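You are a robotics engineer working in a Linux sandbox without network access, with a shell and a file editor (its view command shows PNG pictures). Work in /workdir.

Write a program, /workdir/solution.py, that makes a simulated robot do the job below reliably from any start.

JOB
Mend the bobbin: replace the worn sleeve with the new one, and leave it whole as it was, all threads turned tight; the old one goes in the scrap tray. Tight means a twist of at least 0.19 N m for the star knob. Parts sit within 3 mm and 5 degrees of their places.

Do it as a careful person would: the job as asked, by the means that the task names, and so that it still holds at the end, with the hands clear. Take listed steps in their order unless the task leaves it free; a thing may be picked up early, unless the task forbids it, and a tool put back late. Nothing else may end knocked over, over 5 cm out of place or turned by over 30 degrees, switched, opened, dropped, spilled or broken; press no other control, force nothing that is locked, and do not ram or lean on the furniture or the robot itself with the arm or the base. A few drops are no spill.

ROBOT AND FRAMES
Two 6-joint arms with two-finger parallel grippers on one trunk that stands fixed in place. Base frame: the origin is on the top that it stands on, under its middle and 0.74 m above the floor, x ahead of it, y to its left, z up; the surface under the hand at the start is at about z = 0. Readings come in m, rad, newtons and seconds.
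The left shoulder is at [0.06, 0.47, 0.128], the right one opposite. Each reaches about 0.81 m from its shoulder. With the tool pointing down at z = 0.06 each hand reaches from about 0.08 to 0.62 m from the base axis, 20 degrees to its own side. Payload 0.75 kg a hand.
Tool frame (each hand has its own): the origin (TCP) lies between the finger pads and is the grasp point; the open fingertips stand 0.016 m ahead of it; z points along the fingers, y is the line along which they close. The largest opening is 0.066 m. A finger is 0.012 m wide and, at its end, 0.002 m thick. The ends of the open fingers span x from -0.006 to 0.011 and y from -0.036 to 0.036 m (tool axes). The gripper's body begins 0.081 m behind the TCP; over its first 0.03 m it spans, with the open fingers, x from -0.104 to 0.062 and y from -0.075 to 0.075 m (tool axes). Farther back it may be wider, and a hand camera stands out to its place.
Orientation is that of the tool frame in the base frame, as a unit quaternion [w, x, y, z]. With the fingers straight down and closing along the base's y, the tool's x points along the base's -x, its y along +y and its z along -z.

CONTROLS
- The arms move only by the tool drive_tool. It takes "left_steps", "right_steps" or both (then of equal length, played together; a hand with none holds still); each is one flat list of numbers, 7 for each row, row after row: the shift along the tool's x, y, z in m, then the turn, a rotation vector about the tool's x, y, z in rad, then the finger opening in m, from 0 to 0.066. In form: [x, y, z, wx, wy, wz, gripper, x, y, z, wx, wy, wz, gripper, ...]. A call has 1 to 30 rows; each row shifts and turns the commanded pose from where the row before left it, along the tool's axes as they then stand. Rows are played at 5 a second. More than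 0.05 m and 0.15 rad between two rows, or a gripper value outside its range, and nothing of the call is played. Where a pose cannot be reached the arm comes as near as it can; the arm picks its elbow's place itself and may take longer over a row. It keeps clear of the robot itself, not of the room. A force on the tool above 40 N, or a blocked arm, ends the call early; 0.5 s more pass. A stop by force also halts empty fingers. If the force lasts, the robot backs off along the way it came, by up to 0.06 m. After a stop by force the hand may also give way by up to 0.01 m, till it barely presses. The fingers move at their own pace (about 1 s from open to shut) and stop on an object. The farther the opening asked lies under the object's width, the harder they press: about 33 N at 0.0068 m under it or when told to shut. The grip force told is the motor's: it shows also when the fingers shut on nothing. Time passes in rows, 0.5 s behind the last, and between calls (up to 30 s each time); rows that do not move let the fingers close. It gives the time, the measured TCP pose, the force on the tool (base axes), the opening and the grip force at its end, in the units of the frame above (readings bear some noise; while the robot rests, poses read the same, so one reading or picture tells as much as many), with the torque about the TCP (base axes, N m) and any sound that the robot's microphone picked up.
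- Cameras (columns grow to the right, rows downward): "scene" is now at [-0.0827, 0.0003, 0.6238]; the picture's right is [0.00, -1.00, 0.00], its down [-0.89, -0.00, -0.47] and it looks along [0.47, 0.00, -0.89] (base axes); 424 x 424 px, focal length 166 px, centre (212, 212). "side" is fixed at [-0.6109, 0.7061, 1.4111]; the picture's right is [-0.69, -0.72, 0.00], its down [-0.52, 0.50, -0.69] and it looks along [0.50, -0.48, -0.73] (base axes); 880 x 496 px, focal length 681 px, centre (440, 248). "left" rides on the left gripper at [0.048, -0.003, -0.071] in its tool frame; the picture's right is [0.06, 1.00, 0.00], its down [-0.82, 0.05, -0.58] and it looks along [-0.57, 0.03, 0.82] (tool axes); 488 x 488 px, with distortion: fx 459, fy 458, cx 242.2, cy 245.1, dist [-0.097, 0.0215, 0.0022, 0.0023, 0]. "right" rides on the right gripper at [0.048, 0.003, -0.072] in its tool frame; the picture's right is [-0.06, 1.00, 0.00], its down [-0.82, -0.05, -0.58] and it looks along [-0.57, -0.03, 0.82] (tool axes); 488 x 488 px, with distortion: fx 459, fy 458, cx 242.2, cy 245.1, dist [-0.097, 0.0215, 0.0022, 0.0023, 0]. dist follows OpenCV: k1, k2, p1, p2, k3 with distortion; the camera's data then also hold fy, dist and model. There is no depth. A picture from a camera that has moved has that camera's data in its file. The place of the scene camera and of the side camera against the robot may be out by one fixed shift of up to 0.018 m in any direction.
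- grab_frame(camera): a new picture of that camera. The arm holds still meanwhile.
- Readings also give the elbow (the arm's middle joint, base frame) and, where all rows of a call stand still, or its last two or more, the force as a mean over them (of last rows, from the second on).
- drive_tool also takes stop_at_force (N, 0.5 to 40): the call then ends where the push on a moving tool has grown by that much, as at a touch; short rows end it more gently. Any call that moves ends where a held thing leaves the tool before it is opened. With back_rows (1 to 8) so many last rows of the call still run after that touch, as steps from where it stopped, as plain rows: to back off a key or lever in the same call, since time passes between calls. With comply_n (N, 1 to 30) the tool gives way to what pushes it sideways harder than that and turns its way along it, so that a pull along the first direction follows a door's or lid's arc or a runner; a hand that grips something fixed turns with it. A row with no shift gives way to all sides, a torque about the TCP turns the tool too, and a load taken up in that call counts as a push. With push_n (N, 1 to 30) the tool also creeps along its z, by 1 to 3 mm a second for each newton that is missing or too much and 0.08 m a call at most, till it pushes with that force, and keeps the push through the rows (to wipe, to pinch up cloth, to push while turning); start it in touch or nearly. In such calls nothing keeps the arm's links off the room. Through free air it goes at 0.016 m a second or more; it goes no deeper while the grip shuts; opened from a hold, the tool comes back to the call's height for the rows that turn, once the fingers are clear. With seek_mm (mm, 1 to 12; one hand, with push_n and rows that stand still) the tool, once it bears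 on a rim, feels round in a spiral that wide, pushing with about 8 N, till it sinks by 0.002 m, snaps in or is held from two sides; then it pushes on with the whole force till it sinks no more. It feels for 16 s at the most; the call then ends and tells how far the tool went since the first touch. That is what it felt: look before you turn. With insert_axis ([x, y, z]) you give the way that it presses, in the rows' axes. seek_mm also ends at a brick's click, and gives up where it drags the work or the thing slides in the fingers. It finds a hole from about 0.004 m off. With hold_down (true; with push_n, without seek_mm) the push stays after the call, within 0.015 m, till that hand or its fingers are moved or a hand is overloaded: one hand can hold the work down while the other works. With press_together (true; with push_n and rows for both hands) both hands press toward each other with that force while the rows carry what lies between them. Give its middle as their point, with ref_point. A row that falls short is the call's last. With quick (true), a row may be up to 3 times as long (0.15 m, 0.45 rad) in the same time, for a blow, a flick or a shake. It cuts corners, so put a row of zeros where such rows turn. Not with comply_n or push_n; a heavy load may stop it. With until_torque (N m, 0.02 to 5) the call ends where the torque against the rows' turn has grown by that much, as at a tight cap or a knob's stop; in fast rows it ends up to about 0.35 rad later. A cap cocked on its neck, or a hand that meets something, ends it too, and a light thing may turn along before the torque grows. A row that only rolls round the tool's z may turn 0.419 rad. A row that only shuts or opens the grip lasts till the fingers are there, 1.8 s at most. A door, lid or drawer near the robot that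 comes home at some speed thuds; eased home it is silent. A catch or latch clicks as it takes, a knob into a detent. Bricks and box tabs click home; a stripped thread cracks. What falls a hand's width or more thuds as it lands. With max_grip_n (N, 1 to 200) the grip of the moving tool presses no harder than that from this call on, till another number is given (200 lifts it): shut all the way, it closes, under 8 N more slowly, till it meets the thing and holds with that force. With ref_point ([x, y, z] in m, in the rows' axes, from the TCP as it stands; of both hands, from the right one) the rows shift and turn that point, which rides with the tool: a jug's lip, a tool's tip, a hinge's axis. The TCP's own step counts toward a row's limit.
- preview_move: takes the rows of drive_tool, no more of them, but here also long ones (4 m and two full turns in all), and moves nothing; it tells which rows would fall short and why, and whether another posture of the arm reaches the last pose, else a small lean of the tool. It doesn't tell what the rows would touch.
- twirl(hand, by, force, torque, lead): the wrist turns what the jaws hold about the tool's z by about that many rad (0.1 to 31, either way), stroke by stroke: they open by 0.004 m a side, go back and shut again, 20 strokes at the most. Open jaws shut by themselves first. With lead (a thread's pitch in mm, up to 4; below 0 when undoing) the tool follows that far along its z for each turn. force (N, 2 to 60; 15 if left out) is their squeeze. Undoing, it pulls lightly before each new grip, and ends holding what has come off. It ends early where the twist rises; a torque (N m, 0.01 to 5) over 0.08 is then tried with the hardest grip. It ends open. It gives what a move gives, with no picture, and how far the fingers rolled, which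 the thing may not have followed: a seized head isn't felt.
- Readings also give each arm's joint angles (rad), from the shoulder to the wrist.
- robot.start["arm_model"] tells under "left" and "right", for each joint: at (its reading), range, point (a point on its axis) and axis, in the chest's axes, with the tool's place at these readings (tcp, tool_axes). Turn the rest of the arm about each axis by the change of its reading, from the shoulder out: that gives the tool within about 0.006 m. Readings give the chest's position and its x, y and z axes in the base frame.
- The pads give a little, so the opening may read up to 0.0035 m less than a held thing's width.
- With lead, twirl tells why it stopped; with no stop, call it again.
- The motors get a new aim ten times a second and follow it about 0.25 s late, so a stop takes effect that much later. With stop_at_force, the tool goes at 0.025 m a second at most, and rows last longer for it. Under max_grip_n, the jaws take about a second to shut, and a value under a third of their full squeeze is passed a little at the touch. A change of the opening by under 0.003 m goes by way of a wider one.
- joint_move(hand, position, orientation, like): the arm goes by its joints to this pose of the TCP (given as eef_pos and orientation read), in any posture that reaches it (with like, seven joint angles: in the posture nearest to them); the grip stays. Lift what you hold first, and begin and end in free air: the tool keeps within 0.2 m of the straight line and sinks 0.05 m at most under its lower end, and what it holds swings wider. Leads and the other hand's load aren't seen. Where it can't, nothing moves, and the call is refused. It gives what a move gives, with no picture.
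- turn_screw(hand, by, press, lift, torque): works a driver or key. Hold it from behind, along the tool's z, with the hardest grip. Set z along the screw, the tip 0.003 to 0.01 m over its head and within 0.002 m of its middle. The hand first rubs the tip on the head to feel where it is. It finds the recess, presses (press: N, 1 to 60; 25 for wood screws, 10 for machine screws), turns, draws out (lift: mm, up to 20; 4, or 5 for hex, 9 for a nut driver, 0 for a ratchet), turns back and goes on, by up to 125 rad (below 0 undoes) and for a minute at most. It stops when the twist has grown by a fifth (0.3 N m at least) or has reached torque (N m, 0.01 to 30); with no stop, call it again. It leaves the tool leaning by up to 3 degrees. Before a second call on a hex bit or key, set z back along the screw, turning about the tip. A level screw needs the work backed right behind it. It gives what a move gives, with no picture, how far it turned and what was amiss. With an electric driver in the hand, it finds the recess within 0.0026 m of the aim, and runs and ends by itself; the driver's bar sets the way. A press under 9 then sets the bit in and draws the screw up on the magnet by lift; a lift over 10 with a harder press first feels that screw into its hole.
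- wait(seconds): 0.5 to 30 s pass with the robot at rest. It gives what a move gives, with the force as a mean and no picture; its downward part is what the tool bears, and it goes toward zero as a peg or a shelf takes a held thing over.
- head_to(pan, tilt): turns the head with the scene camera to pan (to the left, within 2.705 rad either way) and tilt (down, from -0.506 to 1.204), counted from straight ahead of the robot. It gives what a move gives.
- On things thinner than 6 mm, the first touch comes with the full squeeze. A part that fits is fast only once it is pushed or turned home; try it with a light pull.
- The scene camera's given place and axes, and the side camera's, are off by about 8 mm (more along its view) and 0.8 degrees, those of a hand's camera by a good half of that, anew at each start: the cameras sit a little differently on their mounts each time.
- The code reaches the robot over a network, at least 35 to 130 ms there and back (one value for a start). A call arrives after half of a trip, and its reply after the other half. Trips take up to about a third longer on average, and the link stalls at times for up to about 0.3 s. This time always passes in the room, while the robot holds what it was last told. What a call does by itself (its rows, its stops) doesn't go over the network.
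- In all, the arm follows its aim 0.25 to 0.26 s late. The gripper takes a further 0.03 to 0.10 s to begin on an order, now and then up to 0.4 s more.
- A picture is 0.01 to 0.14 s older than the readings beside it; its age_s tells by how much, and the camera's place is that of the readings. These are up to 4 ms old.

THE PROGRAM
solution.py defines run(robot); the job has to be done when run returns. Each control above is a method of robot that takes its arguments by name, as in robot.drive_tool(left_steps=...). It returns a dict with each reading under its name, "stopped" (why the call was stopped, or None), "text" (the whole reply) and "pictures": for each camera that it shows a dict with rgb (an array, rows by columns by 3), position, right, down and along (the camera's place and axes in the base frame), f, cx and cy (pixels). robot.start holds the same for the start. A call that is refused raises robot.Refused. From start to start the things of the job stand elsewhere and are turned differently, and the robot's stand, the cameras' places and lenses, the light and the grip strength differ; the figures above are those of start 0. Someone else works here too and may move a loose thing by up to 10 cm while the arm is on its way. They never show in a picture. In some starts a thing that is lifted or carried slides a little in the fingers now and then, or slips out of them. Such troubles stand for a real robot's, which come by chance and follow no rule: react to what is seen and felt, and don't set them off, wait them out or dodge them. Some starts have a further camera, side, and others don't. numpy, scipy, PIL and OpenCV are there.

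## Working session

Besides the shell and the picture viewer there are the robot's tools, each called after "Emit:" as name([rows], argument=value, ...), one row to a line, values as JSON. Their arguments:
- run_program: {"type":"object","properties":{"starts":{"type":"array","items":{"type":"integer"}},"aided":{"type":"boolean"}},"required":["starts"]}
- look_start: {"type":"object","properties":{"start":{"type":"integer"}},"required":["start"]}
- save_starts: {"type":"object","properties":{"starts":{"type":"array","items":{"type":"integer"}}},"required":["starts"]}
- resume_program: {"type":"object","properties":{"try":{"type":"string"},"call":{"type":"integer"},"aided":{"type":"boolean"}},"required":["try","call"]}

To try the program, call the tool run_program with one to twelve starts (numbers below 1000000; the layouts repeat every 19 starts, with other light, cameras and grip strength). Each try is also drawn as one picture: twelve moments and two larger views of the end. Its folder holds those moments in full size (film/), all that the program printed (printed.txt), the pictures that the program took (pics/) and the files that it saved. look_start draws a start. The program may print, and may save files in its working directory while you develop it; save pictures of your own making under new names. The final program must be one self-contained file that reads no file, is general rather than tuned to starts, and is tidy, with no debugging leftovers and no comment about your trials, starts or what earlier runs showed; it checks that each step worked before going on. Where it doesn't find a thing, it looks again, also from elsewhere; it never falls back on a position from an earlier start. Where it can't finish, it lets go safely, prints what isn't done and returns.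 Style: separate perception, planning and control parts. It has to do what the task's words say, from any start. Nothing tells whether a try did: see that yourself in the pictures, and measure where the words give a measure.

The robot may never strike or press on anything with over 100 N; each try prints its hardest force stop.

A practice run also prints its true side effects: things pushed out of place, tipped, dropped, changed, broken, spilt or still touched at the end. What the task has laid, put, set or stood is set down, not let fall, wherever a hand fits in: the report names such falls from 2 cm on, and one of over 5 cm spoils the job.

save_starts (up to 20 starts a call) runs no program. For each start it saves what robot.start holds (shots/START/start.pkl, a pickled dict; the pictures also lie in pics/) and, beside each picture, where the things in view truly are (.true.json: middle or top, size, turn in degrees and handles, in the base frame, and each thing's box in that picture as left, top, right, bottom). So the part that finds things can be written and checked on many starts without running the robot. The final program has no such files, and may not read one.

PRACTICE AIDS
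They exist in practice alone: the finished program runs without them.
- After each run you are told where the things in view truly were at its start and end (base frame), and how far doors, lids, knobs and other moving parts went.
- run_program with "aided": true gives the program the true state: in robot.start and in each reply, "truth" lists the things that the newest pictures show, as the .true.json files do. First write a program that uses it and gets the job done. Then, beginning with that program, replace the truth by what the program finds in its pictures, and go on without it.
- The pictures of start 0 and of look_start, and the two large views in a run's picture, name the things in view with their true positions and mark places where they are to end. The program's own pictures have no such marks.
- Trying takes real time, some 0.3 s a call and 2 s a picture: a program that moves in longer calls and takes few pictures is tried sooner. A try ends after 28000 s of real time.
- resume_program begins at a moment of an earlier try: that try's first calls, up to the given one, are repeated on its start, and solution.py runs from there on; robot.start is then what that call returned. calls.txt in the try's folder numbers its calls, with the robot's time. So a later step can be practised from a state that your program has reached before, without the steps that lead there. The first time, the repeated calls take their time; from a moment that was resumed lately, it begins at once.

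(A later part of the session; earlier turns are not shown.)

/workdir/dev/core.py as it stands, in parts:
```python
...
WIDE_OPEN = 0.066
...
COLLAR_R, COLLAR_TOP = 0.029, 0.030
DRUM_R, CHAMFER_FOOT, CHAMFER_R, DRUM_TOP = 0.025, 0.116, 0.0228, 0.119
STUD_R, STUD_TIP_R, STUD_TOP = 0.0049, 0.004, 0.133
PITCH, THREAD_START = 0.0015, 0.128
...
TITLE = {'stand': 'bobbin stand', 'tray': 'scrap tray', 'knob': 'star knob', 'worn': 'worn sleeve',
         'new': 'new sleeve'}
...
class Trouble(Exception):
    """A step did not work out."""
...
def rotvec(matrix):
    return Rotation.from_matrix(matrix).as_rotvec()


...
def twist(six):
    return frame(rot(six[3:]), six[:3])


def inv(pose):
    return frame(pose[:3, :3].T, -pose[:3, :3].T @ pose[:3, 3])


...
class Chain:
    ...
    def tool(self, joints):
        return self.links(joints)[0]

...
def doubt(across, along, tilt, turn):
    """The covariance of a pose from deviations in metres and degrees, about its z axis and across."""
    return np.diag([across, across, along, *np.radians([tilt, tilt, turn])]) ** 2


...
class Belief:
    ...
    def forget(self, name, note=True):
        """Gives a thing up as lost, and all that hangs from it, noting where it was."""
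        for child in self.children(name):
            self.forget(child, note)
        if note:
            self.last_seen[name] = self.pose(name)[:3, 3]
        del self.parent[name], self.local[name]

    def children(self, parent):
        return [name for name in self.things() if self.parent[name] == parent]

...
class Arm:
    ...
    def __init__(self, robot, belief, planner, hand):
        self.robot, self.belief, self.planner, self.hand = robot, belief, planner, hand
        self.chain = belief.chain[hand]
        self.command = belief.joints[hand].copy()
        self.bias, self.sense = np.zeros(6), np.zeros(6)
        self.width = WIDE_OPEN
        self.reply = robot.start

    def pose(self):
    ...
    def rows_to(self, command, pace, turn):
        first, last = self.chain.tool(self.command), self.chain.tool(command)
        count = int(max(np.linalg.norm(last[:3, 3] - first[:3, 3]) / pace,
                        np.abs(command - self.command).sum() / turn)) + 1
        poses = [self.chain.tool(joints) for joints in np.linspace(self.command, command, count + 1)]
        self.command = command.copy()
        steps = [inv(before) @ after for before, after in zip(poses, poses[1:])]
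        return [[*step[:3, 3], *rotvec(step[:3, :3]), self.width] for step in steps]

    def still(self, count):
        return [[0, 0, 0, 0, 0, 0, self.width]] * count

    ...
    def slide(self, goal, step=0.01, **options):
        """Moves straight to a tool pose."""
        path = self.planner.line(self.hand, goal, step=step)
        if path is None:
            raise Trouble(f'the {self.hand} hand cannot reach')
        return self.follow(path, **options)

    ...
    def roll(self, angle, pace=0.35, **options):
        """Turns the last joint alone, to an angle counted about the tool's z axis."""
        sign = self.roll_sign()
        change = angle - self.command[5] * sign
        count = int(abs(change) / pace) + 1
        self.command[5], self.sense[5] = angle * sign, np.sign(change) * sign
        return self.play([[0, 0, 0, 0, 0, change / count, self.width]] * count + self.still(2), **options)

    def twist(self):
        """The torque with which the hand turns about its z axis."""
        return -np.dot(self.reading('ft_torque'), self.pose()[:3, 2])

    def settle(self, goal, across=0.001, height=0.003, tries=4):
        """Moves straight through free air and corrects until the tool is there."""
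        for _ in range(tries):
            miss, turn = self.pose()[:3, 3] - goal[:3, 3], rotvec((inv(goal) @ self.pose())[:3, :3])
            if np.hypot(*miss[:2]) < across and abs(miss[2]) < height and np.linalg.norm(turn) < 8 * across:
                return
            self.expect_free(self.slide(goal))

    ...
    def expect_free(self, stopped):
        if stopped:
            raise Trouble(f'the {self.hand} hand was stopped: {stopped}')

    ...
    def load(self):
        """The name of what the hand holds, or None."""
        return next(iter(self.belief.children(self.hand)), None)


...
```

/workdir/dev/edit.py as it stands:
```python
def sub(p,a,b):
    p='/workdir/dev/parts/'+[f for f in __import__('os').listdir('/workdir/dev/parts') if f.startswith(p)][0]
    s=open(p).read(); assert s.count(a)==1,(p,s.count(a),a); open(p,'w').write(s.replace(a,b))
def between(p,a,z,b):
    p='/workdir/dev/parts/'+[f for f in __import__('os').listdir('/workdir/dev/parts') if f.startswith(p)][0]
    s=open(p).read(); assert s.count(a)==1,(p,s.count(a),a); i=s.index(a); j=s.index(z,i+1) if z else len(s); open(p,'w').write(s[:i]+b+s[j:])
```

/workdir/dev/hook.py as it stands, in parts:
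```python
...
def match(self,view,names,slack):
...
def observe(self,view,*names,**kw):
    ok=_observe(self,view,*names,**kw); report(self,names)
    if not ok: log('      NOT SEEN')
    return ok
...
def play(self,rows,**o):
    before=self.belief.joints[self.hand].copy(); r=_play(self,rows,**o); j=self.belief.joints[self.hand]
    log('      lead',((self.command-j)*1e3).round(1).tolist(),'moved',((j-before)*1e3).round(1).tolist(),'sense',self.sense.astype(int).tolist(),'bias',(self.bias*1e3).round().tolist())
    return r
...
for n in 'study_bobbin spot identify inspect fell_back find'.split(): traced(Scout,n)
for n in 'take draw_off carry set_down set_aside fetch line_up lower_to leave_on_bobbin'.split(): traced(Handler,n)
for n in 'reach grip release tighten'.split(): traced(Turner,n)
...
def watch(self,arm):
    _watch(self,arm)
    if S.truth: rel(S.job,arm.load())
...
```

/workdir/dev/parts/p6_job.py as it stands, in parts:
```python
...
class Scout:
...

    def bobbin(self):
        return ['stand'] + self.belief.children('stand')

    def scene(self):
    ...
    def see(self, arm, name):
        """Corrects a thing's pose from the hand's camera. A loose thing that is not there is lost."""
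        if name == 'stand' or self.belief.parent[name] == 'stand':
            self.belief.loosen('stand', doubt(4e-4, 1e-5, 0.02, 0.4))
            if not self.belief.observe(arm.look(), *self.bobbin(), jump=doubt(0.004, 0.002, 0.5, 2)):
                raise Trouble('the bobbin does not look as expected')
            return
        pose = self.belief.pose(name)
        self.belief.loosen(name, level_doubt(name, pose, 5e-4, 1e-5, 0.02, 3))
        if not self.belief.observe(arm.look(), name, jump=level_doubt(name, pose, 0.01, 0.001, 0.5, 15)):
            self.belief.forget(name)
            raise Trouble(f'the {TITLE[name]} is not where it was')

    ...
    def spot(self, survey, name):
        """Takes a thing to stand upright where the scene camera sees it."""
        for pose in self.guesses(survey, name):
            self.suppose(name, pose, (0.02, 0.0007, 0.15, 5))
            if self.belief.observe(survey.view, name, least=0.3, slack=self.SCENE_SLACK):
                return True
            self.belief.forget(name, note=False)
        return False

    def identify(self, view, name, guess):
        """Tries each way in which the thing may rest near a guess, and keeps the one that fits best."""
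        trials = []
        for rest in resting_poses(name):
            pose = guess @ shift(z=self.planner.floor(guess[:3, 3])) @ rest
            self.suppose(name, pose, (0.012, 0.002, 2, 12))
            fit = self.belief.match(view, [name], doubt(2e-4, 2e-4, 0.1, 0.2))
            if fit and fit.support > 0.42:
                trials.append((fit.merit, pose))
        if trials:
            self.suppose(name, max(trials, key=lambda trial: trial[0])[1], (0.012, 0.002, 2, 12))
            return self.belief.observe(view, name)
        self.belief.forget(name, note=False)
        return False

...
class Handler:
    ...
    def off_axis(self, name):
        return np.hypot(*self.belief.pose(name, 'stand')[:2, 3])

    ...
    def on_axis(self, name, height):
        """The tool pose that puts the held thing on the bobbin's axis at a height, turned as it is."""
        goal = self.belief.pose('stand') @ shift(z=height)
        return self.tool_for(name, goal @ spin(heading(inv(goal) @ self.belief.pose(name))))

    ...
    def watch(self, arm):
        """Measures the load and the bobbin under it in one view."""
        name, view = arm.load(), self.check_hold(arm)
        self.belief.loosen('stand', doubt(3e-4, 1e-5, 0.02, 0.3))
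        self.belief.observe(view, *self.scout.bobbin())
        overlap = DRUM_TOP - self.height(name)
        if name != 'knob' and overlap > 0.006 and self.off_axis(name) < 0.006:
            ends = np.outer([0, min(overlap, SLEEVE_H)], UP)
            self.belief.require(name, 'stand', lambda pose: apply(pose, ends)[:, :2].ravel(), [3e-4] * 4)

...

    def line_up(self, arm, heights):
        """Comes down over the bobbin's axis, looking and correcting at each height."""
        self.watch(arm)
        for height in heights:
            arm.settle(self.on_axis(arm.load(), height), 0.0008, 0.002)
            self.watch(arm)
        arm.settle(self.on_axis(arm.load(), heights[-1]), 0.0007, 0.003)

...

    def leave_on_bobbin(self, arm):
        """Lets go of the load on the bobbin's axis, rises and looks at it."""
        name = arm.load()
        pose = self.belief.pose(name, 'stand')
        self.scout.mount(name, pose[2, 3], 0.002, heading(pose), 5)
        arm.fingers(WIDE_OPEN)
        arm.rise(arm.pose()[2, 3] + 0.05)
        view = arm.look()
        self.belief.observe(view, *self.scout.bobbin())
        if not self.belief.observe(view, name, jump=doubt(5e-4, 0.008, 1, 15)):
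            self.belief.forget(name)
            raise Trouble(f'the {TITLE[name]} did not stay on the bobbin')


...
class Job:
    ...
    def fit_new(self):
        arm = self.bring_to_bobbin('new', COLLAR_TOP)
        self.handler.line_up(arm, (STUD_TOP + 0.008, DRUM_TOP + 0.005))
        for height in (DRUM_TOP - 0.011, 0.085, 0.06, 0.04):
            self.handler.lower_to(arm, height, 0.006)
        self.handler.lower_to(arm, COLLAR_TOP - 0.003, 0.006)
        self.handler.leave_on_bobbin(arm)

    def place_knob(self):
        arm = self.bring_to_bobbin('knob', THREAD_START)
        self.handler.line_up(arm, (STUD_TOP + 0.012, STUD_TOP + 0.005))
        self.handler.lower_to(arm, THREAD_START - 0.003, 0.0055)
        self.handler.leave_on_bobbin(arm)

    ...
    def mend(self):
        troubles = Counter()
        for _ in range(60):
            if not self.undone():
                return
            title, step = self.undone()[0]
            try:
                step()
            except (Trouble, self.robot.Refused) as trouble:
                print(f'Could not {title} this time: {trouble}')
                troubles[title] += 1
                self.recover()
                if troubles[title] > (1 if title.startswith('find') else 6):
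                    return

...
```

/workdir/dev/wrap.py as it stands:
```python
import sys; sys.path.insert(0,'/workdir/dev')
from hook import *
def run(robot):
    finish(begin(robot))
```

```bash
cd /workdir; for r in 016_start0 017_start2 017_start4 017_start5 017_start6; do echo == $r; grep -E "lower_to|line_up|REL (new|knob)" runs/$r/log.txt | awk '/line_up/{p=1} p' | sed -E 's/ +/ /g' | cut -c1-150 | head -34; done | sed -E 's/REL //; s/\| true mid//' | cut -c1-110
```

```text
== 016_start0
--> line_up right (0.14100000000000001, 0.124)
 new bottom [ -1.8 -1.9 151.8] tilt [0.5 0.9]  [ 2. -3. 151.] tilt 4
 new bottom [ 0.4 -0.2 141.2] tilt [-0. 0.]  [ 3. -2. 140.] tilt 4
 new bottom [ 4.6 -1.6 124.3] tilt [ 0.9 -0.9]  [ 4. -2. 125.] tilt 4
--> lower_to right 0.108 0.006
 new bottom [ 3.6 -0.4 109. ] tilt [-2.8 0.9]  [ 0. 0. 109.] tilt 1
--> lower_to right 0.085 0.006
 new bottom [-0.1 -0. 86.4] tilt [0.6 0.3]  [ 0. 0. 87.] tilt 1
--> lower_to right 0.06 0.006
 new bottom [ 0. -0. 59.5] tilt [-0. 0.2]  [ 0. 0. 60.] tilt 0
--> lower_to right 0.04 0.006
 new bottom [ 0. -0. 40.7] tilt [0.1 0.1]  [ 0. 0. 42.] tilt 0
--> lower_to right 0.027 0.006
 new bottom [ 0. 0. 29.] tilt [0.1 0. ]  [ 0. 0. 30.] tilt 0
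--> line_up right (0.14500000000000002, 0.138)
 knob bottom [ 0.2 -1.5 150.4] tilt [-0.5 0.3]  [ -1. -1. 149.] tilt 2
 knob bottom [ 0. -0.7 144.6] tilt [-0.3 0.3]  [ -1. 0. 144.] tilt 2
 knob bottom [ -0.4 0.3 137.6] tilt [-0.3 0. ]  [ -1. 0. 137.] tilt 2
--> lower_to right 0.125 0.0055
 knob bottom [ 0.4 -0.1 128.9] tilt [0.9 0.1]  [ 0. 0. 128.] tilt 0
== 017_start2
--> line_up right (0.14100000000000001, 0.124)
 new bottom [ -0.8 2.7 153.5] tilt [-0.2 -0.3]  [ -2. 2. 154.] tilt 0
 new bottom [ 1.2 0.9 140.6] tilt [-0.3 0. ]  [ 1. 1. 141.] tilt 0
 new bottom [ 0.4 0.9 124.2] tilt [-0.2 -0.2]  [ 0. 0. 125.] tilt 0
--> lower_to right 0.108 0.006
 new bottom [ -0.1 0. 107.5] tilt [1.4 0.4]  [ 1. 0. 108.] tilt 2
--> lower_to right 0.085 0.006
 new bottom [-0.2 -0.1 86.8] tilt [1. 0.7]  [ 0. 0. 87.] tilt 2
--> lower_to right 0.06 0.006
 new bottom [ 0. -0. 61.4] tilt [-0.2 0.1]  [-1. 0. 62.] tilt 1
--> lower_to right 0.04 0.006
 new bottom [-0. -0. 39.4] tilt [0.1 0. ]  [ 0. 0. 40.] tilt 0
--> lower_to right 0.027 0.006
 new bottom [-0. 0. 29.3] tilt [0.1 0.1]  [ 0. 0. 30.] tilt 0
--> line_up right (0.14500000000000002, 0.138)
 knob bottom [ -0.6 0.7 157.9] tilt [-0.6 -0.2]  [ -1. 1. 157.] tilt 2
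 knob bottom [ 0.3 0. 146.8] tilt [-0.3 -0.2]  [ 0. 0. 146.] tilt 3
 knob bottom [ -0.4 1. 138.6] tilt [ 4.5 -0.7]  [ 0. 1. 137.] tilt 3
--> lower_to right 0.125 0.0055
 knob bottom [ 0.5 0.7 132.8] tilt [-0.5 -0.6]  [ -1. 0. 131.] tilt 2
 knob bottom [ 0.4 0.5 132.7] tilt [-0.6 -0.5]  [ -1. 0. 131.] tilt 2
 self.handler.lower_to(arm, THREAD_START - 0.003, 0.0055)
 File "/workdir/dev/core.py", line 1474, in lower_to
 knob bottom [ 0.2 1. 150.9] tilt [ 0.1 -0.1]  [ 0. 2. 150.] tilt 1
--> line_up right (0.14500000000000002, 0.138)
 knob bottom [ 0.8 0.9 157. ] tilt [-0.2 -0.2]  [ 1. 2. 155.] tilt 2
 knob bottom [ 0.5 1.5 145.2] tilt [-0.3 -0.3]  [ 0. 2. 144.] tilt 2
 knob bottom [ 0.2 0.6 139.3] tilt [ 0. -0.1]  [ 0. 1. 138.] tilt 2
--> lower_to right 0.125 0.0055
 knob bottom [ 1. 2.5 134.4] tilt [-0.6 -1.1]  [ 1. 3. 133.] tilt 2
 knob bottom [ 1.2 2.8 134.4] tilt [-0.7 -1.2]  [ 1. 3. 133.] tilt 2
 self.handler.lower_to(arm, THREAD_START - 0.003, 0.0055)
 File "/workdir/dev/core.py", line 1474, in lower_to
 knob bottom [ -0.1 1.4 148.2] tilt [-0.1 -0.1]  [ 0. 2. 147.] tilt 1
== 017_start4
--> line_up right (0.14100000000000001, 0.124)
 new bottom [ 1.8 2.3 155.4] tilt [-0.2 -0.3]  [ 2. 2. 156.] tilt 0
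 new bottom [ -0.4 -0.2 139.7] tilt [0.1 0.2]  [ 0. 0. 140.] tilt 0
 new bottom [ 0.4 -0.3 123. ] tilt [ 0. -0.1]  [ 0. -1. 124.] tilt 0
--> lower_to right 0.108 0.006
 new bottom [ -0. 0.1 108.1] tilt [0. 0.]  [ 0. 0. 109.] tilt 0
--> lower_to right 0.085 0.006
 new bottom [ 0.1 -0.1 86.1] tilt [-0.3 0.6]  [ 0. 0. 87.] tilt 1
--> lower_to right 0.06 0.006
 new bottom [ 0. -0. 61.] tilt [-0.1 0.2]  [ 0. 0. 62.] tilt 1
--> lower_to right 0.04 0.006
 new bottom [ 0. -0. 42.5] tilt [-0. 0.]  [ 0. 0. 43.] tilt 0
--> lower_to right 0.027 0.006
 new bottom [ 0. 0. 29.2] tilt [0. 0.1]  [ 0. 0. 30.] tilt 0
--> line_up right (0.14500000000000002, 0.138)
 knob bottom [ 0.2 -0.5 160. ] tilt [3.1 2.2]  [ 1. 0. 159.] tilt 3
 knob bottom [ 0.8 -0.3 144.7] tilt [-0.2 0.2]  [ 1. 0. 144.] tilt 1
 knob bottom [ -0.2 -0.1 137.8] tilt [-0.1 -0.1]  [ 0. 0. 137.] tilt 1
--> lower_to right 0.125 0.0055
 knob bottom [ 0. 0.4 132.6] tilt [-0.3 -0.8]  [ 0. 0. 132.] tilt 2
 knob bottom [ -0.1 0.2 132.4] tilt [-0.6 -0.8]  [ 0. 0. 131.] tilt 2
 self.handler.lower_to(arm, THREAD_START - 0.003, 0.0055)
 File "/workdir/dev/core.py", line 1474, in lower_to
 knob bottom [ -0.9 0. 146. ] tilt [-0.4 0. ]  [ -1. 1. 145.] tilt 1
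--> line_up right (0.14500000000000002, 0.138)
 knob bottom [ -0.1 -0.3 153.1] tilt [-0.1 0.2]  [ 0. 1. 152.] tilt 1
 knob bottom [ 0.5 -0.6 144.3] tilt [-0.2 0.1]  [ 1. 0. 143.] tilt 1
 knob bottom [ -0.7 -0.4 137.6] tilt [-0.2 0. ]  [ -1. 1. 136.] tilt 1
--> lower_to right 0.125 0.0055
 knob bottom [ -0.3 -0.4 129.3] tilt [-0.5 -0.5]  [ 0. 0. 128.] tilt 0
== 017_start5
--> line_up right (0.14100000000000001, 0.124)
 new bottom [ 1.2 0.3 146.3] tilt [-0.2 0.9]  [ 1. 0. 147.] tilt 1
 new bottom [ 0.4 0.1 140.4] tilt [-0. 0.1]  [ 0. 0. 141.] tilt 0
 new bottom [ 1. 1. 123.9] tilt [-0.2 -0.2]  [ 1. 1. 124.] tilt 1
--> lower_to right 0.108 0.006
 new bottom [ 0.1 -0. 109.7] tilt [1. 0.9]  [ 1. 0. 110.] tilt 1
--> lower_to right 0.085 0.006
 new bottom [-0.2 -0.2 93.6] tilt [1.1 1.6]  [ 1. 1. 94.] tilt 2
 new bottom [-0.2 -0.2 86.4] tilt [0.9 1.2]  [ 1. 1. 87.] tilt 2
--> lower_to right 0.06 0.006
 new bottom [-0. -0.1 64.2] tilt [0.2 0.3]  [ 0. 0. 65.] tilt 1
--> lower_to right 0.04 0.006
 new bottom [ 0. -0. 41.2] tilt [-0.1 0.1]  [ 0. 0. 42.] tilt 0
--> lower_to right 0.027 0.006
 new bottom [ 0.1 0. 29.1] tilt [0. 0.1]  [ 0. 0. 30.] tilt 0
--> line_up left (0.14500000000000002, 0.138)
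 knob bottom [ -0.8 -0.2 157.6] tilt [2. 0.9]  [ -1. 0. 156.] tilt 0
 knob bottom [ -0.5 -0.7 144.8] tilt [-0.9 0.3]  [ -1. -1. 143.] tilt 3
 knob bottom [ -0.6 -0.9 137.4] tilt [-0.6 -0.3]  [ -1. -1. 136.] tilt 2
--> lower_to left 0.125 0.0055
 knob bottom [ -0. -0.1 129.1] tilt [0.7 0.5]  [ 0. 0. 128.] tilt 0
== 017_start6
--> line_up right (0.14100000000000001, 0.124)
 new bottom [ 2.4 0.7 150.7] tilt [0.3 1.1]  [ 3. 2. 151.] tilt 1
 new bottom [ 0.5 0.9 141.1] tilt [-0.1 -0.1]  [ 1. 1. 142.] tilt 0
 new bottom [ -0.8 0.1 124.2] tilt [0.1 0.1]  [ 0. 1. 125.] tilt 0
--> lower_to right 0.108 0.006
 new bottom [ 0. 0. 110.1] tilt [0.5 1. ]  [ 1. 1. 111.] tilt 1
--> lower_to right 0.085 0.006
 new bottom [-0.1 -0.2 87.5] tilt [0.7 1.1]  [ 1. 1. 88.] tilt 2
--> lower_to right 0.06 0.006
 new bottom [-0. -0.1 64.2] tilt [0.2 0.4]  [ 1. 1. 65.] tilt 1
--> lower_to right 0.04 0.006
 new bottom [-0. -0.1 42.8] tilt [0.1 0.2]  [ 0. 1. 44.] tilt 1
--> lower_to right 0.027 0.006
 new bottom [ 0. -0.1 29.3] tilt [0. 0.2]  [ 1. 1. 30.] tilt 0
--> line_up right (0.14500000000000002, 0.138)
 knob bottom [ 1.5 0.2 154.8] tilt [-0. 0.3]  [ 2. 1. 154.] tilt 1
 knob bottom [ -0.8 1. 146.7] tilt [-0.3 -0.2]  [ -1. 1. 146.] tilt 1
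 knob bottom [ -0.2 1.4 137.8] tilt [0.1 0.3]  [ 0. 2. 137.] tilt 1
--> lower_to right 0.125 0.0055
 knob bottom [ 0.1 -0.1 129.3] tilt [0.4 0.3]  [ 0. 0. 128.] tilt 0
```

```bash
cd /workdir/dev && python3 - <<'EOF'
from edit import *
# ---- control: rounding
sub('p5','''        self.width = WIDE_OPEN
        self.reply = robot.start
''','''        self.width, self.unsent = WIDE_OPEN, np.eye(4)
        self.reply = robot.start
''')
sub('p5','''        steps = [inv(before) @ after for before, after in zip(poses, poses[1:])]
        return [[*step[:3, 3], *rotvec(step[:3, :3]), self.width] for step in steps]
''','''        return [self.row(inv(before) @ after) for before, after in zip(poses, poses[1:])]

    def row(self, step):
        """The row for a step of the tool. The robot takes four decimals; the rest goes into the next row."""
        step = self.unsent @ step
        six = np.round(np.r_[step[:3, 3], rotvec(step[:3, :3])], 4)
        self.unsent = inv(twist(six)) @ step
        return [*six, self.width]
''')
sub('p5','''        count = int(abs(change) / pace) + 1
        self.command[5], self.sense[5] = angle * sign, np.sign(change) * sign
        return self.play([[0, 0, 0, 0, 0, change / count, self.width]] * count + self.still(2), **options)
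''','''        count = int(abs(change) / pace) + 1
        step = round(change / count, 4)
        self.command[5] += count * step * sign
        self.sense[5] = np.sign(change) * sign
        return self.play([[0, 0, 0, 0, 0, step, self.width]] * count + self.still(2), **options)
''')
# ---- scout
sub('p6','''    def bobbin(self):
        return ['stand'] + self.belief.children('stand')
''','''    def whole(self, name):
        """The parts that are looked for together with a thing."""
        return [name] + (self.belief.children(name) if name == 'stand' else [])
''')
import re
p='/workdir/dev/parts/p6_job.py'; s=open(p).read()
s=s.replace('self.scout.bobbin()',"self.scout.whole('stand')").replace('self.bobbin()',"self.whole('stand')")
open(p,'w').write(s)
sub('p6',"self.belief.observe(survey.view, name, least=0.3, slack=self.SCENE_SLACK)","self.belief.observe(survey.view, *self.whole(name), least=0.5, slack=self.SCENE_SLACK)")
sub('p6',"fit = self.belief.match(view, [name], doubt(2e-4, 2e-4, 0.1, 0.2))","fit = self.belief.match(view, self.whole(name), doubt(2e-4, 2e-4, 0.1, 0.2))")
sub('p6',"""            return self.belief.observe(view, name)
        self.belief.forget(name, note=False)""","""            return self.belief.observe(view, *self.whole(name))
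        self.belief.forget(name, note=False)""")
between('p6','    def line_up(self, arm, heights):','    def leave_on_bobbin','''    def line_up(self, arm, mouth):
        """Comes down the bobbin's axis to just over a mouth. Only short steps, all one way, are exact."""
        name = arm.load()
        self.watch(arm)
        for _ in range(4):
            arm.settle(self.on_axis(name, max(self.height(name), mouth + 0.018)), 0.0015, 0.004, tries=2)
            self.watch(arm)
            for _ in range(12):
                gap = self.height(name) - mouth
                if gap < 0.0035:
                    break
                step = np.clip(gap / 3.5, 0.002, 0.008)
                arm.expect_free(arm.slide(self.on_axis(name, mouth + gap - step), pace=0.004))
                self.watch(arm)
            if self.off_axis(name) < 0.001:
                return
        raise Trouble(f'the {TITLE[name]} cannot be lined up with the bobbin')

    def lower(self, arm, heights, lag):
        """Lowers the load along the bobbin's axis, with no more push than the soft arm's lag gives."""
        name = arm.load()
        for height in heights:
            for _ in range(3):
                arm.expect_free(arm.slide(self.on_axis(name, height), free=False, pace=0.004))
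                self.watch(arm)
                if self.height(name) < height + lag:
                    break
            else:
                raise Trouble(f'the {TITLE[name]} catches on the bobbin')

''')
between('p6',"        self.handler.line_up(arm, (STUD_TOP + 0.008, DRUM_TOP + 0.005))","        self.handler.leave_on_bobbin",'''        self.handler.line_up(arm, DRUM_TOP)
        self.handler.lower(arm, DRUM_TOP - np.array([0.001, 0.004, 0.008]), 0.0045)
        self.handler.lower(arm, np.linspace(DRUM_TOP - 0.015, COLLAR_TOP - 0.003, 7), 0.006)
''')
between('p6',"        self.handler.line_up(arm, (STUD_TOP + 0.012, STUD_TOP + 0.005))","        self.handler.leave_on_bobbin",'''        self.handler.line_up(arm, STUD_TOP)
        self.handler.lower(arm, (STUD_TOP - 0.001, THREAD_START, THREAD_START - 0.003), 0.0055)
''')
sub('p6',"(1 if title.startswith('find') else 6)","(1 if title.startswith('find') else 8)")
EOF
./build.sh; sed -i 's/line_up lower_to leave/line_up lower leave/' hook.py; cd ..; export OMP_NUM_THREADS=1 OPENBLAS_NUM_THREADS=1; python3 dev/t_survey.py | cut -c1-200; cp dev/wrap.py solution.py
```

```text
shots/0 stand [9. 1.] tray [10.  7.] new [12. -6.] [('stand+knob+worn', 0.79), ('tray', 0.77), ('new', 0.81)] 1.6
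shots/1 stand [-5.  2.] tray [-3.  9.] new [-8.  1.] [('stand+knob+worn', 0.76), ('tray', 0.73), ('new', 0.62)] 1.6
shots/2 stand [-6. -3.] tray [-5.  1.] new [-6. -6.] [('stand+knob+worn', 0.75), ('tray', 0.72), ('new', 0.72)] 1.5
shots/3 stand [9. 6.] tray True/False new [11.  0.] [('stand+knob+worn', 0.81), ('tray', 0.79), ('new', 0.83)] 1.5
shots/4 stand [-16.   2.] tray True/False new [-18.  -3.] [('stand+knob+worn', 0.81), ('tray', 0.76), ('new', 0.75)] 1.7
shots/5 stand [-2.  6.] tray [ 0. 13.] new [-5.  3.] [('stand+knob+worn', 0.82), ('tray', 0.8), ('new', 0.76)] 1.7
shots/6 stand [5. 9.] tray [ 5. 14.] new [7. 5.] [('stand+knob+worn', 0.8), ('tray', 0.78), ('new', 0.79)] 1.7
shots/7 stand True/False tray True/False new [-10.  -1.] [('stand+knob+worn', 0.83), ('tray', 0.76), ('new', 0.76)] 1.8
shots/8 stand [12. -3.] tray True/False new [14. -6.] [('stand+knob+worn', 0.82), ('tray', 0.78), ('new', 0.84)] 1.8
shots/9 stand [ -4. -11.] tray [-4. -7.] new [ -1. -14.] [('stand+knob+worn', 0.82), ('tray', 0.75), ('new', 0.74)] 1.7
shots/10 stand [-8. -4.] tray [-5.  1.] new [-9. -7.] [('stand+knob+worn', 0.79), ('tray', 0.75), ('new', 0.72)] 1.7
shots/11 stand [9. 1.] tray True/False new [ 6. -7.] [('stand+knob+worn', 0.76), ('tray', 0.76), ('new', 0.82)] 1.8
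shots/12 stand [4. 4.] tray True/False new [ 5. -1.] [('stand+knob+worn', 0.8), ('tray', 0.76), ('new', 0.87)] 1.7
shots/13 stand [-1.  4.] tray [-2. 12.] new [-1. -3.] [('stand+knob+worn', 0.8), ('tray', 0.77), ('new', 0.75)] 1.8
shots/14 stand [ 2. -7.] tray True/False new [ -0. -11.] [('stand+knob+worn', 0.81), ('tray', 0.76), ('new', 0.75)] 1.8
shots/15 stand [-11.   8.] tray [-10.  13.] new [-8.  7.] [('stand+knob+worn', 0.81), ('tray', 0.77), ('new', 0.82)] 1.8
shots/16 stand [12. 12.] tray [12. 19.] new [14.  6.] [('stand+knob+worn', 0.78), ('tray', 0.77), ('new', 0.81)] 1.8
shots/17 stand [4. 1.] tray [6. 9.] new [ 3. -4.] [('stand+knob+worn', 0.8), ('tray', 0.77), ('new', 0.76)] 1.8
shots/18 stand [-0. 11.] tray [ 2. 15.] new [-2.  9.] [('stand+knob+worn', 0.77), ('tray', 0.77), ('new', 0.75)] 1.8
```

Emit:
run_program(starts=[1,3,7], aided=true)

```text
start 1: the program ran to its end; ended at 731 s after 350 calls; force stops 0; side effects: none; picture: runs/021_start1/film.png
truly, at the start (base frame, m): new sleeve middle [0.103, -0.019, 0.044], turned -13.0 degrees; star knob middle [0.265, 0.02, 0.135], turned -90.0 degrees; worn sleeve middle [0.265, 0.02, 0.074], turned -90.0 degrees; drum scrap top [0.265, 0.25, 0.004], turned -87.0 degrees; bobbin stand middle [0.265, 0.02, 0.067], turned -90.0 degrees; scrap tray middle [0.265, 0.25, 0.018], turned -87.0 degrees; leaflet middle [0.371, -0.333, 0.133], turned -90.0 degrees
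truly, at the end (base frame, m): new sleeve middle [0.265, 0.02, 0.074], turned -103.0 degrees; star knob middle [0.265, 0.02, 0.135], turned 108.0 degrees; worn sleeve middle [0.265, 0.249, 0.048], turned -60.0 degrees; drum scrap top [0.265, 0.25, 0.004], turned -87.0 degrees; leaflet middle [0.371, -0.333, 0.133], turned -90.0 degrees; scrap tray middle [0.265, 0.25, 0.018], turned -87.0 degrees
  step 01_survey_the_table call 0 t=0
  step 02_unscrew_the_star_knob call 15 t=34.1
  step 03_put_the_star_knob_aside call 88 t=210.4
  step 04_put_the_worn_sleeve_in_the_tray call 97 t=229.9
  step 05_fit_the_new_sleeve call 131 t=292.5
  step 06_put_the_star_knob_back call 240 t=492.9
  step 07_tighten_the_star_knob call 282 t=581.5
[call 350 t=730.6] END done

start 3: the program ran to its end; ended at 703 s after 350 calls; force stops 0; side effects: none; picture: runs/021_start3/film.png
truly, at the start (base frame, m): new sleeve middle [0.2, -0.256, 0.044], turned 153.0 degrees; star knob middle [0.165, -0.08, 0.135], turned -90.0 degrees; worn sleeve middle [0.165, -0.08, 0.074], turned -90.0 degrees; drum scrap top [0.165, 0.15, 0.004], turned -87.0 degrees; leaflet middle [0.431, -0.399, 0.133], turned -88.0 degrees; bobbin stand middle [0.165, -0.08, 0.067], turned -90.0 degrees; leaflet middle [0.409, 0.83, 0.133], turned -90.0 degrees
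truly, at the end (base frame, m): new sleeve middle [0.165, -0.079, 0.074], turned 164.0 degrees; star knob middle [0.165, -0.079, 0.135], turned 64.0 degrees; worn sleeve middle [0.165, 0.149, 0.048], turned -137.0 degrees; drum scrap top [0.165, 0.15, 0.004], turned -87.0 degrees; leaflet middle [0.431, -0.399, 0.133], turned -88.0 degrees
  step 01_survey_the_table call 0 t=0
  step 02_unscrew_the_star_knob call 15 t=25.3
  step 03_put_the_star_knob_aside call 87 t=203.5
  step 04_put_the_worn_sleeve_in_the_tray call 96 t=222.2
  step 05_fit_the_new_sleeve call 140 t=323.2
  step 06_put_the_star_knob_back call 226 t=460.8
  step 07_tighten_the_star_knob call 274 t=542.3
[call 350 t=702.6] END done

start 7: the program ran to its end; ended at 633 s after 304 calls; force stops 0; side effects: none; picture: runs/021_start7/film.png
truly, at the start (base frame, m): new sleeve middle [0.109, -0.294, 0.044], turned -17.0 degrees; star knob middle [0.165, -0.08, 0.135], turned -90.0 degrees; worn sleeve middle [0.165, -0.08, 0.074], turned -90.0 degrees; drum scrap top [0.165, 0.15, 0.004], turned -87.0 degrees; leaflet middle [0.482, -0.392, 0.133], turned -84.0 degrees; leaflet middle [0.409, 0.83, 0.133], turned -90.0 degrees
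truly, at the end (base frame, m): new sleeve middle [0.164, -0.079, 0.074], turned -107.0 degrees; star knob middle [0.164, -0.079, 0.135], turned -101.0 degrees; worn sleeve middle [0.163, 0.15, 0.048], turned -146.0 degrees; drum scrap top [0.165, 0.15, 0.004], turned -87.0 degrees; leaflet middle [0.482, -0.392, 0.133], turned -84.0 degrees
  step 01_survey_the_table call 0 t=0
  step 02_unscrew_the_star_knob call 15 t=23.6
  step 03_put_the_star_knob_aside call 89 t=205.3
  step 04_put_the_worn_sleeve_in_the_tray call 99 t=229.4
  step 05_fit_the_new_sleeve call 139 t=318.5
  step 06_put_the_star_knob_back call 197 t=421.1
  step 07_tighten_the_star_knob call 235 t=481.6
[call 304 t=633.4] END done
```

```bash
cd /workdir; cat > dev/rel.sh <<'EOF'
#!/bin/sh
grep -E "^--> (lower|line_up)|REL (new|knob)|^!!!" /workdir/runs/$1/log.txt | awk '/line_up/{p=1} p' | sed -E 's/ +/ /g; s/REL //; s/\| true mid//; s/ bottom//; s/\[ /[/g' | cut -c1-100
EOF
chmod +x dev/rel.sh; dev/rel.sh 021_start1
```

```text
--> line_up right 0.119
 new [-0.4 -2.4 155. ] tilt [0.4 0.2]  [0. -2. 156.] tilt 0
 new [0. 0. 157.] tilt [-0.3 0. ]  [0. 0. 158.] tilt 0
 new [-0.2 1.7 148.6] tilt [0.3 0. ]  [0. 2. 149.] tilt 0
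 new [0.3 1. 142.4] tilt [0.2 0.1]  [1. 1. 143.] tilt 0
 new [-0.5 1.5 138.1] tilt [-0. -0.]  [0. 2. 139.] tilt 0
 new [0.4 0.4 132.2] tilt [-0. -0.]  [1. 1. 133.] tilt 0
 new [0.7 0. 129.6] tilt [-0.1 -0.1]  [1. 0. 130.] tilt 0
 new [-1.2 0.4 125.1] tilt [0. 0.]  [-1. 1. 126.] tilt 0
 new [0.6 0.3 124.5] tilt [-0.1 -0.1]  [1. 1. 125.] tilt 0
 new [-1.3 0.4 120.9] tilt [0.4 0.2]  [-1. 1. 122.] tilt 0
 new [-0.2 1.1 136.9] tilt [0.2 0.1]  [0. 1. 138.] tilt 0
 new [1.2 -0.4 132.9] tilt [0.2 0.1]  [2. 0. 134.] tilt 0
 new [-0.4 0.8 131.6] tilt [-0.1 -0.1]  [0. 1. 132.] tilt 0
 new [0.6 0.7 131.1] tilt [-0.2 -0.2]  [1. 1. 132.] tilt 0
 new [0.5 -0.6 126.7] tilt [-0.1 -0. ]  [1. 0. 127.] tilt 0
 new [0.6 -0. 123.8] tilt [-0.1 0.1]  [1. 0. 125.] tilt 0
 new [-0.3 0.2 123.4] tilt [0.1 0.1]  [0. 1. 124.] tilt 0
 new [0.8 0.4 124. ] tilt [-0.1 -0. ]  [1. 1. 125.] tilt 0
 new [1.1 1. 124. ] tilt [-0.1 -0.2]  [1. 1. 125.] tilt 0
 new [-1.6 1.8 123.4] tilt [0.2 -0.3]  [-1. 2. 124.] tilt 0
 new [-0.5 1.2 122.3] tilt [-0.2 -0. ]  [0. 1. 123.] tilt 0
 new [-0.8 -0.1 134.1] tilt [0.4 0.4]  [0. 1. 135.] tilt 0
 new [0.9 1. 131.6] tilt [0.1 0. ]  [1. 1. 132.] tilt 0
 new [1.6 -0.8 125.8] tilt [-0.3 0.3]  [2. 0. 127.] tilt 0
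 new [0.3 1.2 125.7] tilt [-0.1 -0.1]  [1. 2. 126.] tilt 0
 new [-1.4 1.5 125. ] tilt [0.2 -0.2]  [-1. 2. 126.] tilt 0
 new [-0. -0.4 122.8] tilt [0.3 0. ]  [1. 0. 123.] tilt 0
 new [0.4 0.3 117.4] tilt [0.1 0.6]  [1. 1. 118.] tilt 0
--> lower right 0.0045
 new [0.5 0.3 115.5] tilt [-0.1 0.4]  [1. 1. 116.] tilt 0
 new [0.1 0.1 112.9] tilt [-0.2 0.3]  [0. 1. 113.] tilt 0
 new [-0.1 -0. 111.4] tilt [0.2 0.2]  [1. 0. 112.] tilt 0
--> lower right 0.006
 new [0.1 0.1 108.5] tilt [0.1 0.2]  [1. 1. 109.] tilt 0
 new [-0.1 -0.1 91.1] tilt [0.4 0.3]  [1. 1. 92.] tilt 0
 new [-0.1 -0.1 78.9] tilt [0.3 0.4]  [1. 1. 80.] tilt 1
 new [0. -0.1 65.6] tilt [-0. 0.2]  [0. 0. 67.] tilt 0
 new [-0. -0.1 53.5] tilt [0.1 0.3]  [1. 1. 55.] tilt 1
 new [-0. -0. 40.3] tilt [0.1 0.1]  [1. 1. 41.] tilt 1
 new [0. -0. 28.9] tilt [0. 0.1]  [1. 1. 30.] tilt 0
--> line_up left 0.133
 knob [4.1 7.4 154.3] tilt [0. -0.5]  [4. 9. 155.] tilt 0
 knob [-0.9 -0.1 155.3] tilt [-0.1 0.3]  [-1. 2. 155.] tilt 1
 knob [-0.2 -1.7 150.3] tilt [-0.1 0.5]  [0. 0. 150.] tilt 1
 knob [0.3 0.7 142.7] tilt [0.1 -0.1]  [1. 2. 142.] tilt 1
 knob [-0.2 0.3 140.6] tilt [0. -0.1]  [0. 2. 140.] tilt 1
 knob [-0.4 0.4 138.3] tilt [0.1 -0. ]  [0. 2. 137.] tilt 1
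 knob [-0.7 -0.6 137.9] tilt [-0.1 0.2]  [0. 1. 137.] tilt 1
 knob [-0.6 -0.3 135.2] tilt [0. -0.1]  [0. 1. 134.] tilt 0
--> lower left (0.132, 0.128, 0.125) 0.0055
 knob [-0.3 -0.5 132.5] tilt [-0.1 0. ]  [0. 1. 132.] tilt 0
 knob [-0.1 -0.5 129.1] tilt [-0.3 -0.3]  [0. 0. 128.] tilt 0
 knob [-0.1 -0.6 129.2] tilt [-0.3 -0. ]  [0. 0. 128.] tilt 0
!!! END done
```

```bash
cd /workdir; dev/rel.sh 021_start3
```

```text
--> line_up right 0.119
 new [-1.7 1. 153.6] tilt [0.1 0.3]  [-1. 1. 154.] tilt 0
 new [-0.8 0.1 152.4] tilt [-0.2 -0.1]  [-1. 0. 153.] tilt 0
 new [-0.5 0.5 146. ] tilt [0. -0.]  [0. 0. 147.] tilt 0
 new [-0.6 0.4 137.4] tilt [0.1 -0. ]  [0. 0. 138.] tilt 0
 new [-0.6 -0.1 132.3] tilt [0.1 -0.1]  [0. 0. 133.] tilt 0
 new [0.3 0.1 129. ] tilt [-0.1 -0.1]  [1. 0. 130.] tilt 0
 new [0. 0. 124.8] tilt [-0. 0.3]  [0. 0. 125.] tilt 0
 new [-1.1 -0. 121.2] tilt [0.1 -0.1]  [-1. 0. 122.] tilt 0
 new [-1.4 0.4 136.9] tilt [0.1 -0.2]  [-1. 0. 137.] tilt 0
 new [0.4 2. 134.9] tilt [-0.4 -0.6]  [0. 1. 135.] tilt 1
 new [-1.2 -0.6 129.6] tilt [0. 0.]  [-1. -1. 130.] tilt 0
 new [-0.6 0. 127.7] tilt [0. 0.]  [0. 0. 128.] tilt 0
 new [-0.6 -0.7 124.5] tilt [0. 0.2]  [0. -1. 125.] tilt 0
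 new [-0. 0.6 122.7] tilt [0. 0.1]  [0. 0. 123.] tilt 0
 new [-1.2 0.8 119.3] tilt [-0.1 -0. ]  [-1. 0. 120.] tilt 0
 new [-1.8 0.1 137.4] tilt [-0.1 -0.2]  [-2. 0. 138.] tilt 0
 new [0.6 0.9 132.5] tilt [-0.1 0.1]  [1. 1. 133.] tilt 0
 new [0.4 1.3 129.5] tilt [0.1 -0.3]  [1. 1. 130.] tilt 0
 new [-2. -0.2 126.2] tilt [0.1 0. ]  [-2. 0. 127.] tilt 0
 new [-1.4 0.4 124. ] tilt [-0.1 -0. ]  [-1. 0. 125.] tilt 0
 new [-0.7 0.2 122.5] tilt [-0. -0.]  [0. 0. 123.] tilt 0
 new [0.1 -0.5 119.6] tilt [0. -0.1]  [0. -1. 120.] tilt 0
--> lower right 0.0045
 new [0.5 -0.2 118.1] tilt [0. -0.1]  [1. -1. 118.] tilt 0
 new [0.1 0.3 114.5] tilt [0.2 -0.5]  [1. 0. 115.] tilt 0
 new [0.1 -0.1 111.1] tilt [0.3 0.3]  [1. 0. 111.] tilt 1
--> lower right 0.006
 new [0. -0.1 103.1] tilt [-0.4 0.5]  [0. 0. 103.] tilt 0
 new [0.1 -0.1 90.9] tilt [-0.4 0.6]  [0. 0. 91.] tilt 1
 new [0.1 -0.1 78.1] tilt [-0.2 0.3]  [0. 0. 79.] tilt 1
 new [0. -0.1 66. ] tilt [-0.1 0.2]  [0. 0. 67.] tilt 1
 new [0. -0. 51.9] tilt [-0.1 0.1]  [0. 0. 53.] tilt 0
 new [0. -0. 41.2] tilt [-0. -0.]  [0. 0. 42.] tilt 0
 new [0. -0. 28.7] tilt [-0. 0.1]  [0. 0. 30.] tilt 0
--> line_up right 0.133
 knob [-0.1 1.8 155.4] tilt [-0.1 -0. ]  [0. 2. 155.] tilt 0
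 knob [-0.4 1.1 152.5] tilt [-0.1 -0. ]  [0. 1. 152.] tilt 0
 knob [-0.6 0.5 147.5] tilt [-0.1 -0.2]  [0. 0. 147.] tilt 0
 knob [-1.5 0.6 144.5] tilt [0. -0.3]  [-1. 0. 144.] tilt 0
 knob [-0.4 0.7 142.6] tilt [-0.2 -0.3]  [0. 0. 142.] tilt 0
 knob [-0.4 0.7 138.1] tilt [-0. 0.3]  [0. 1. 137.] tilt 1
 knob [-1.2 1.5 135.6] tilt [0.1 -0. ]  [-1. 1. 135.] tilt 0
 knob [-0.6 -0.2 149.1] tilt [-0. 0.5]  [0. 0. 148.] tilt 1
 knob [-1.7 2.4 144.4] tilt [0.2 -0.5]  [-1. 2. 143.] tilt 0
 knob [-0.3 1.4 142.4] tilt [-0.3 -0.3]  [0. 1. 142.] tilt 0
 knob [-0.5 1.5 141.6] tilt [-0.2 -0.3]  [0. 1. 141.] tilt 0
 knob [-1.7 0.9 137.4] tilt [0.3 0.4]  [-1. 1. 136.] tilt 1
 knob [-0.5 0.8 134. ] tilt [-0. 0.2]  [0. 1. 133.] tilt 0
--> lower right (0.132, 0.128, 0.125) 0.0055
 knob [-0.6 0.8 132.8] tilt [-0.2 -0.4]  [0. 1. 132.] tilt 0
 knob [0.2 -0. 128.9] tilt [-0.1 -0.4]  [0. 0. 128.] tilt 0
 knob [0.1 -0.1 129. ] tilt [-0.1 -0.4]  [0. 0. 128.] tilt 0
!!! END done
```

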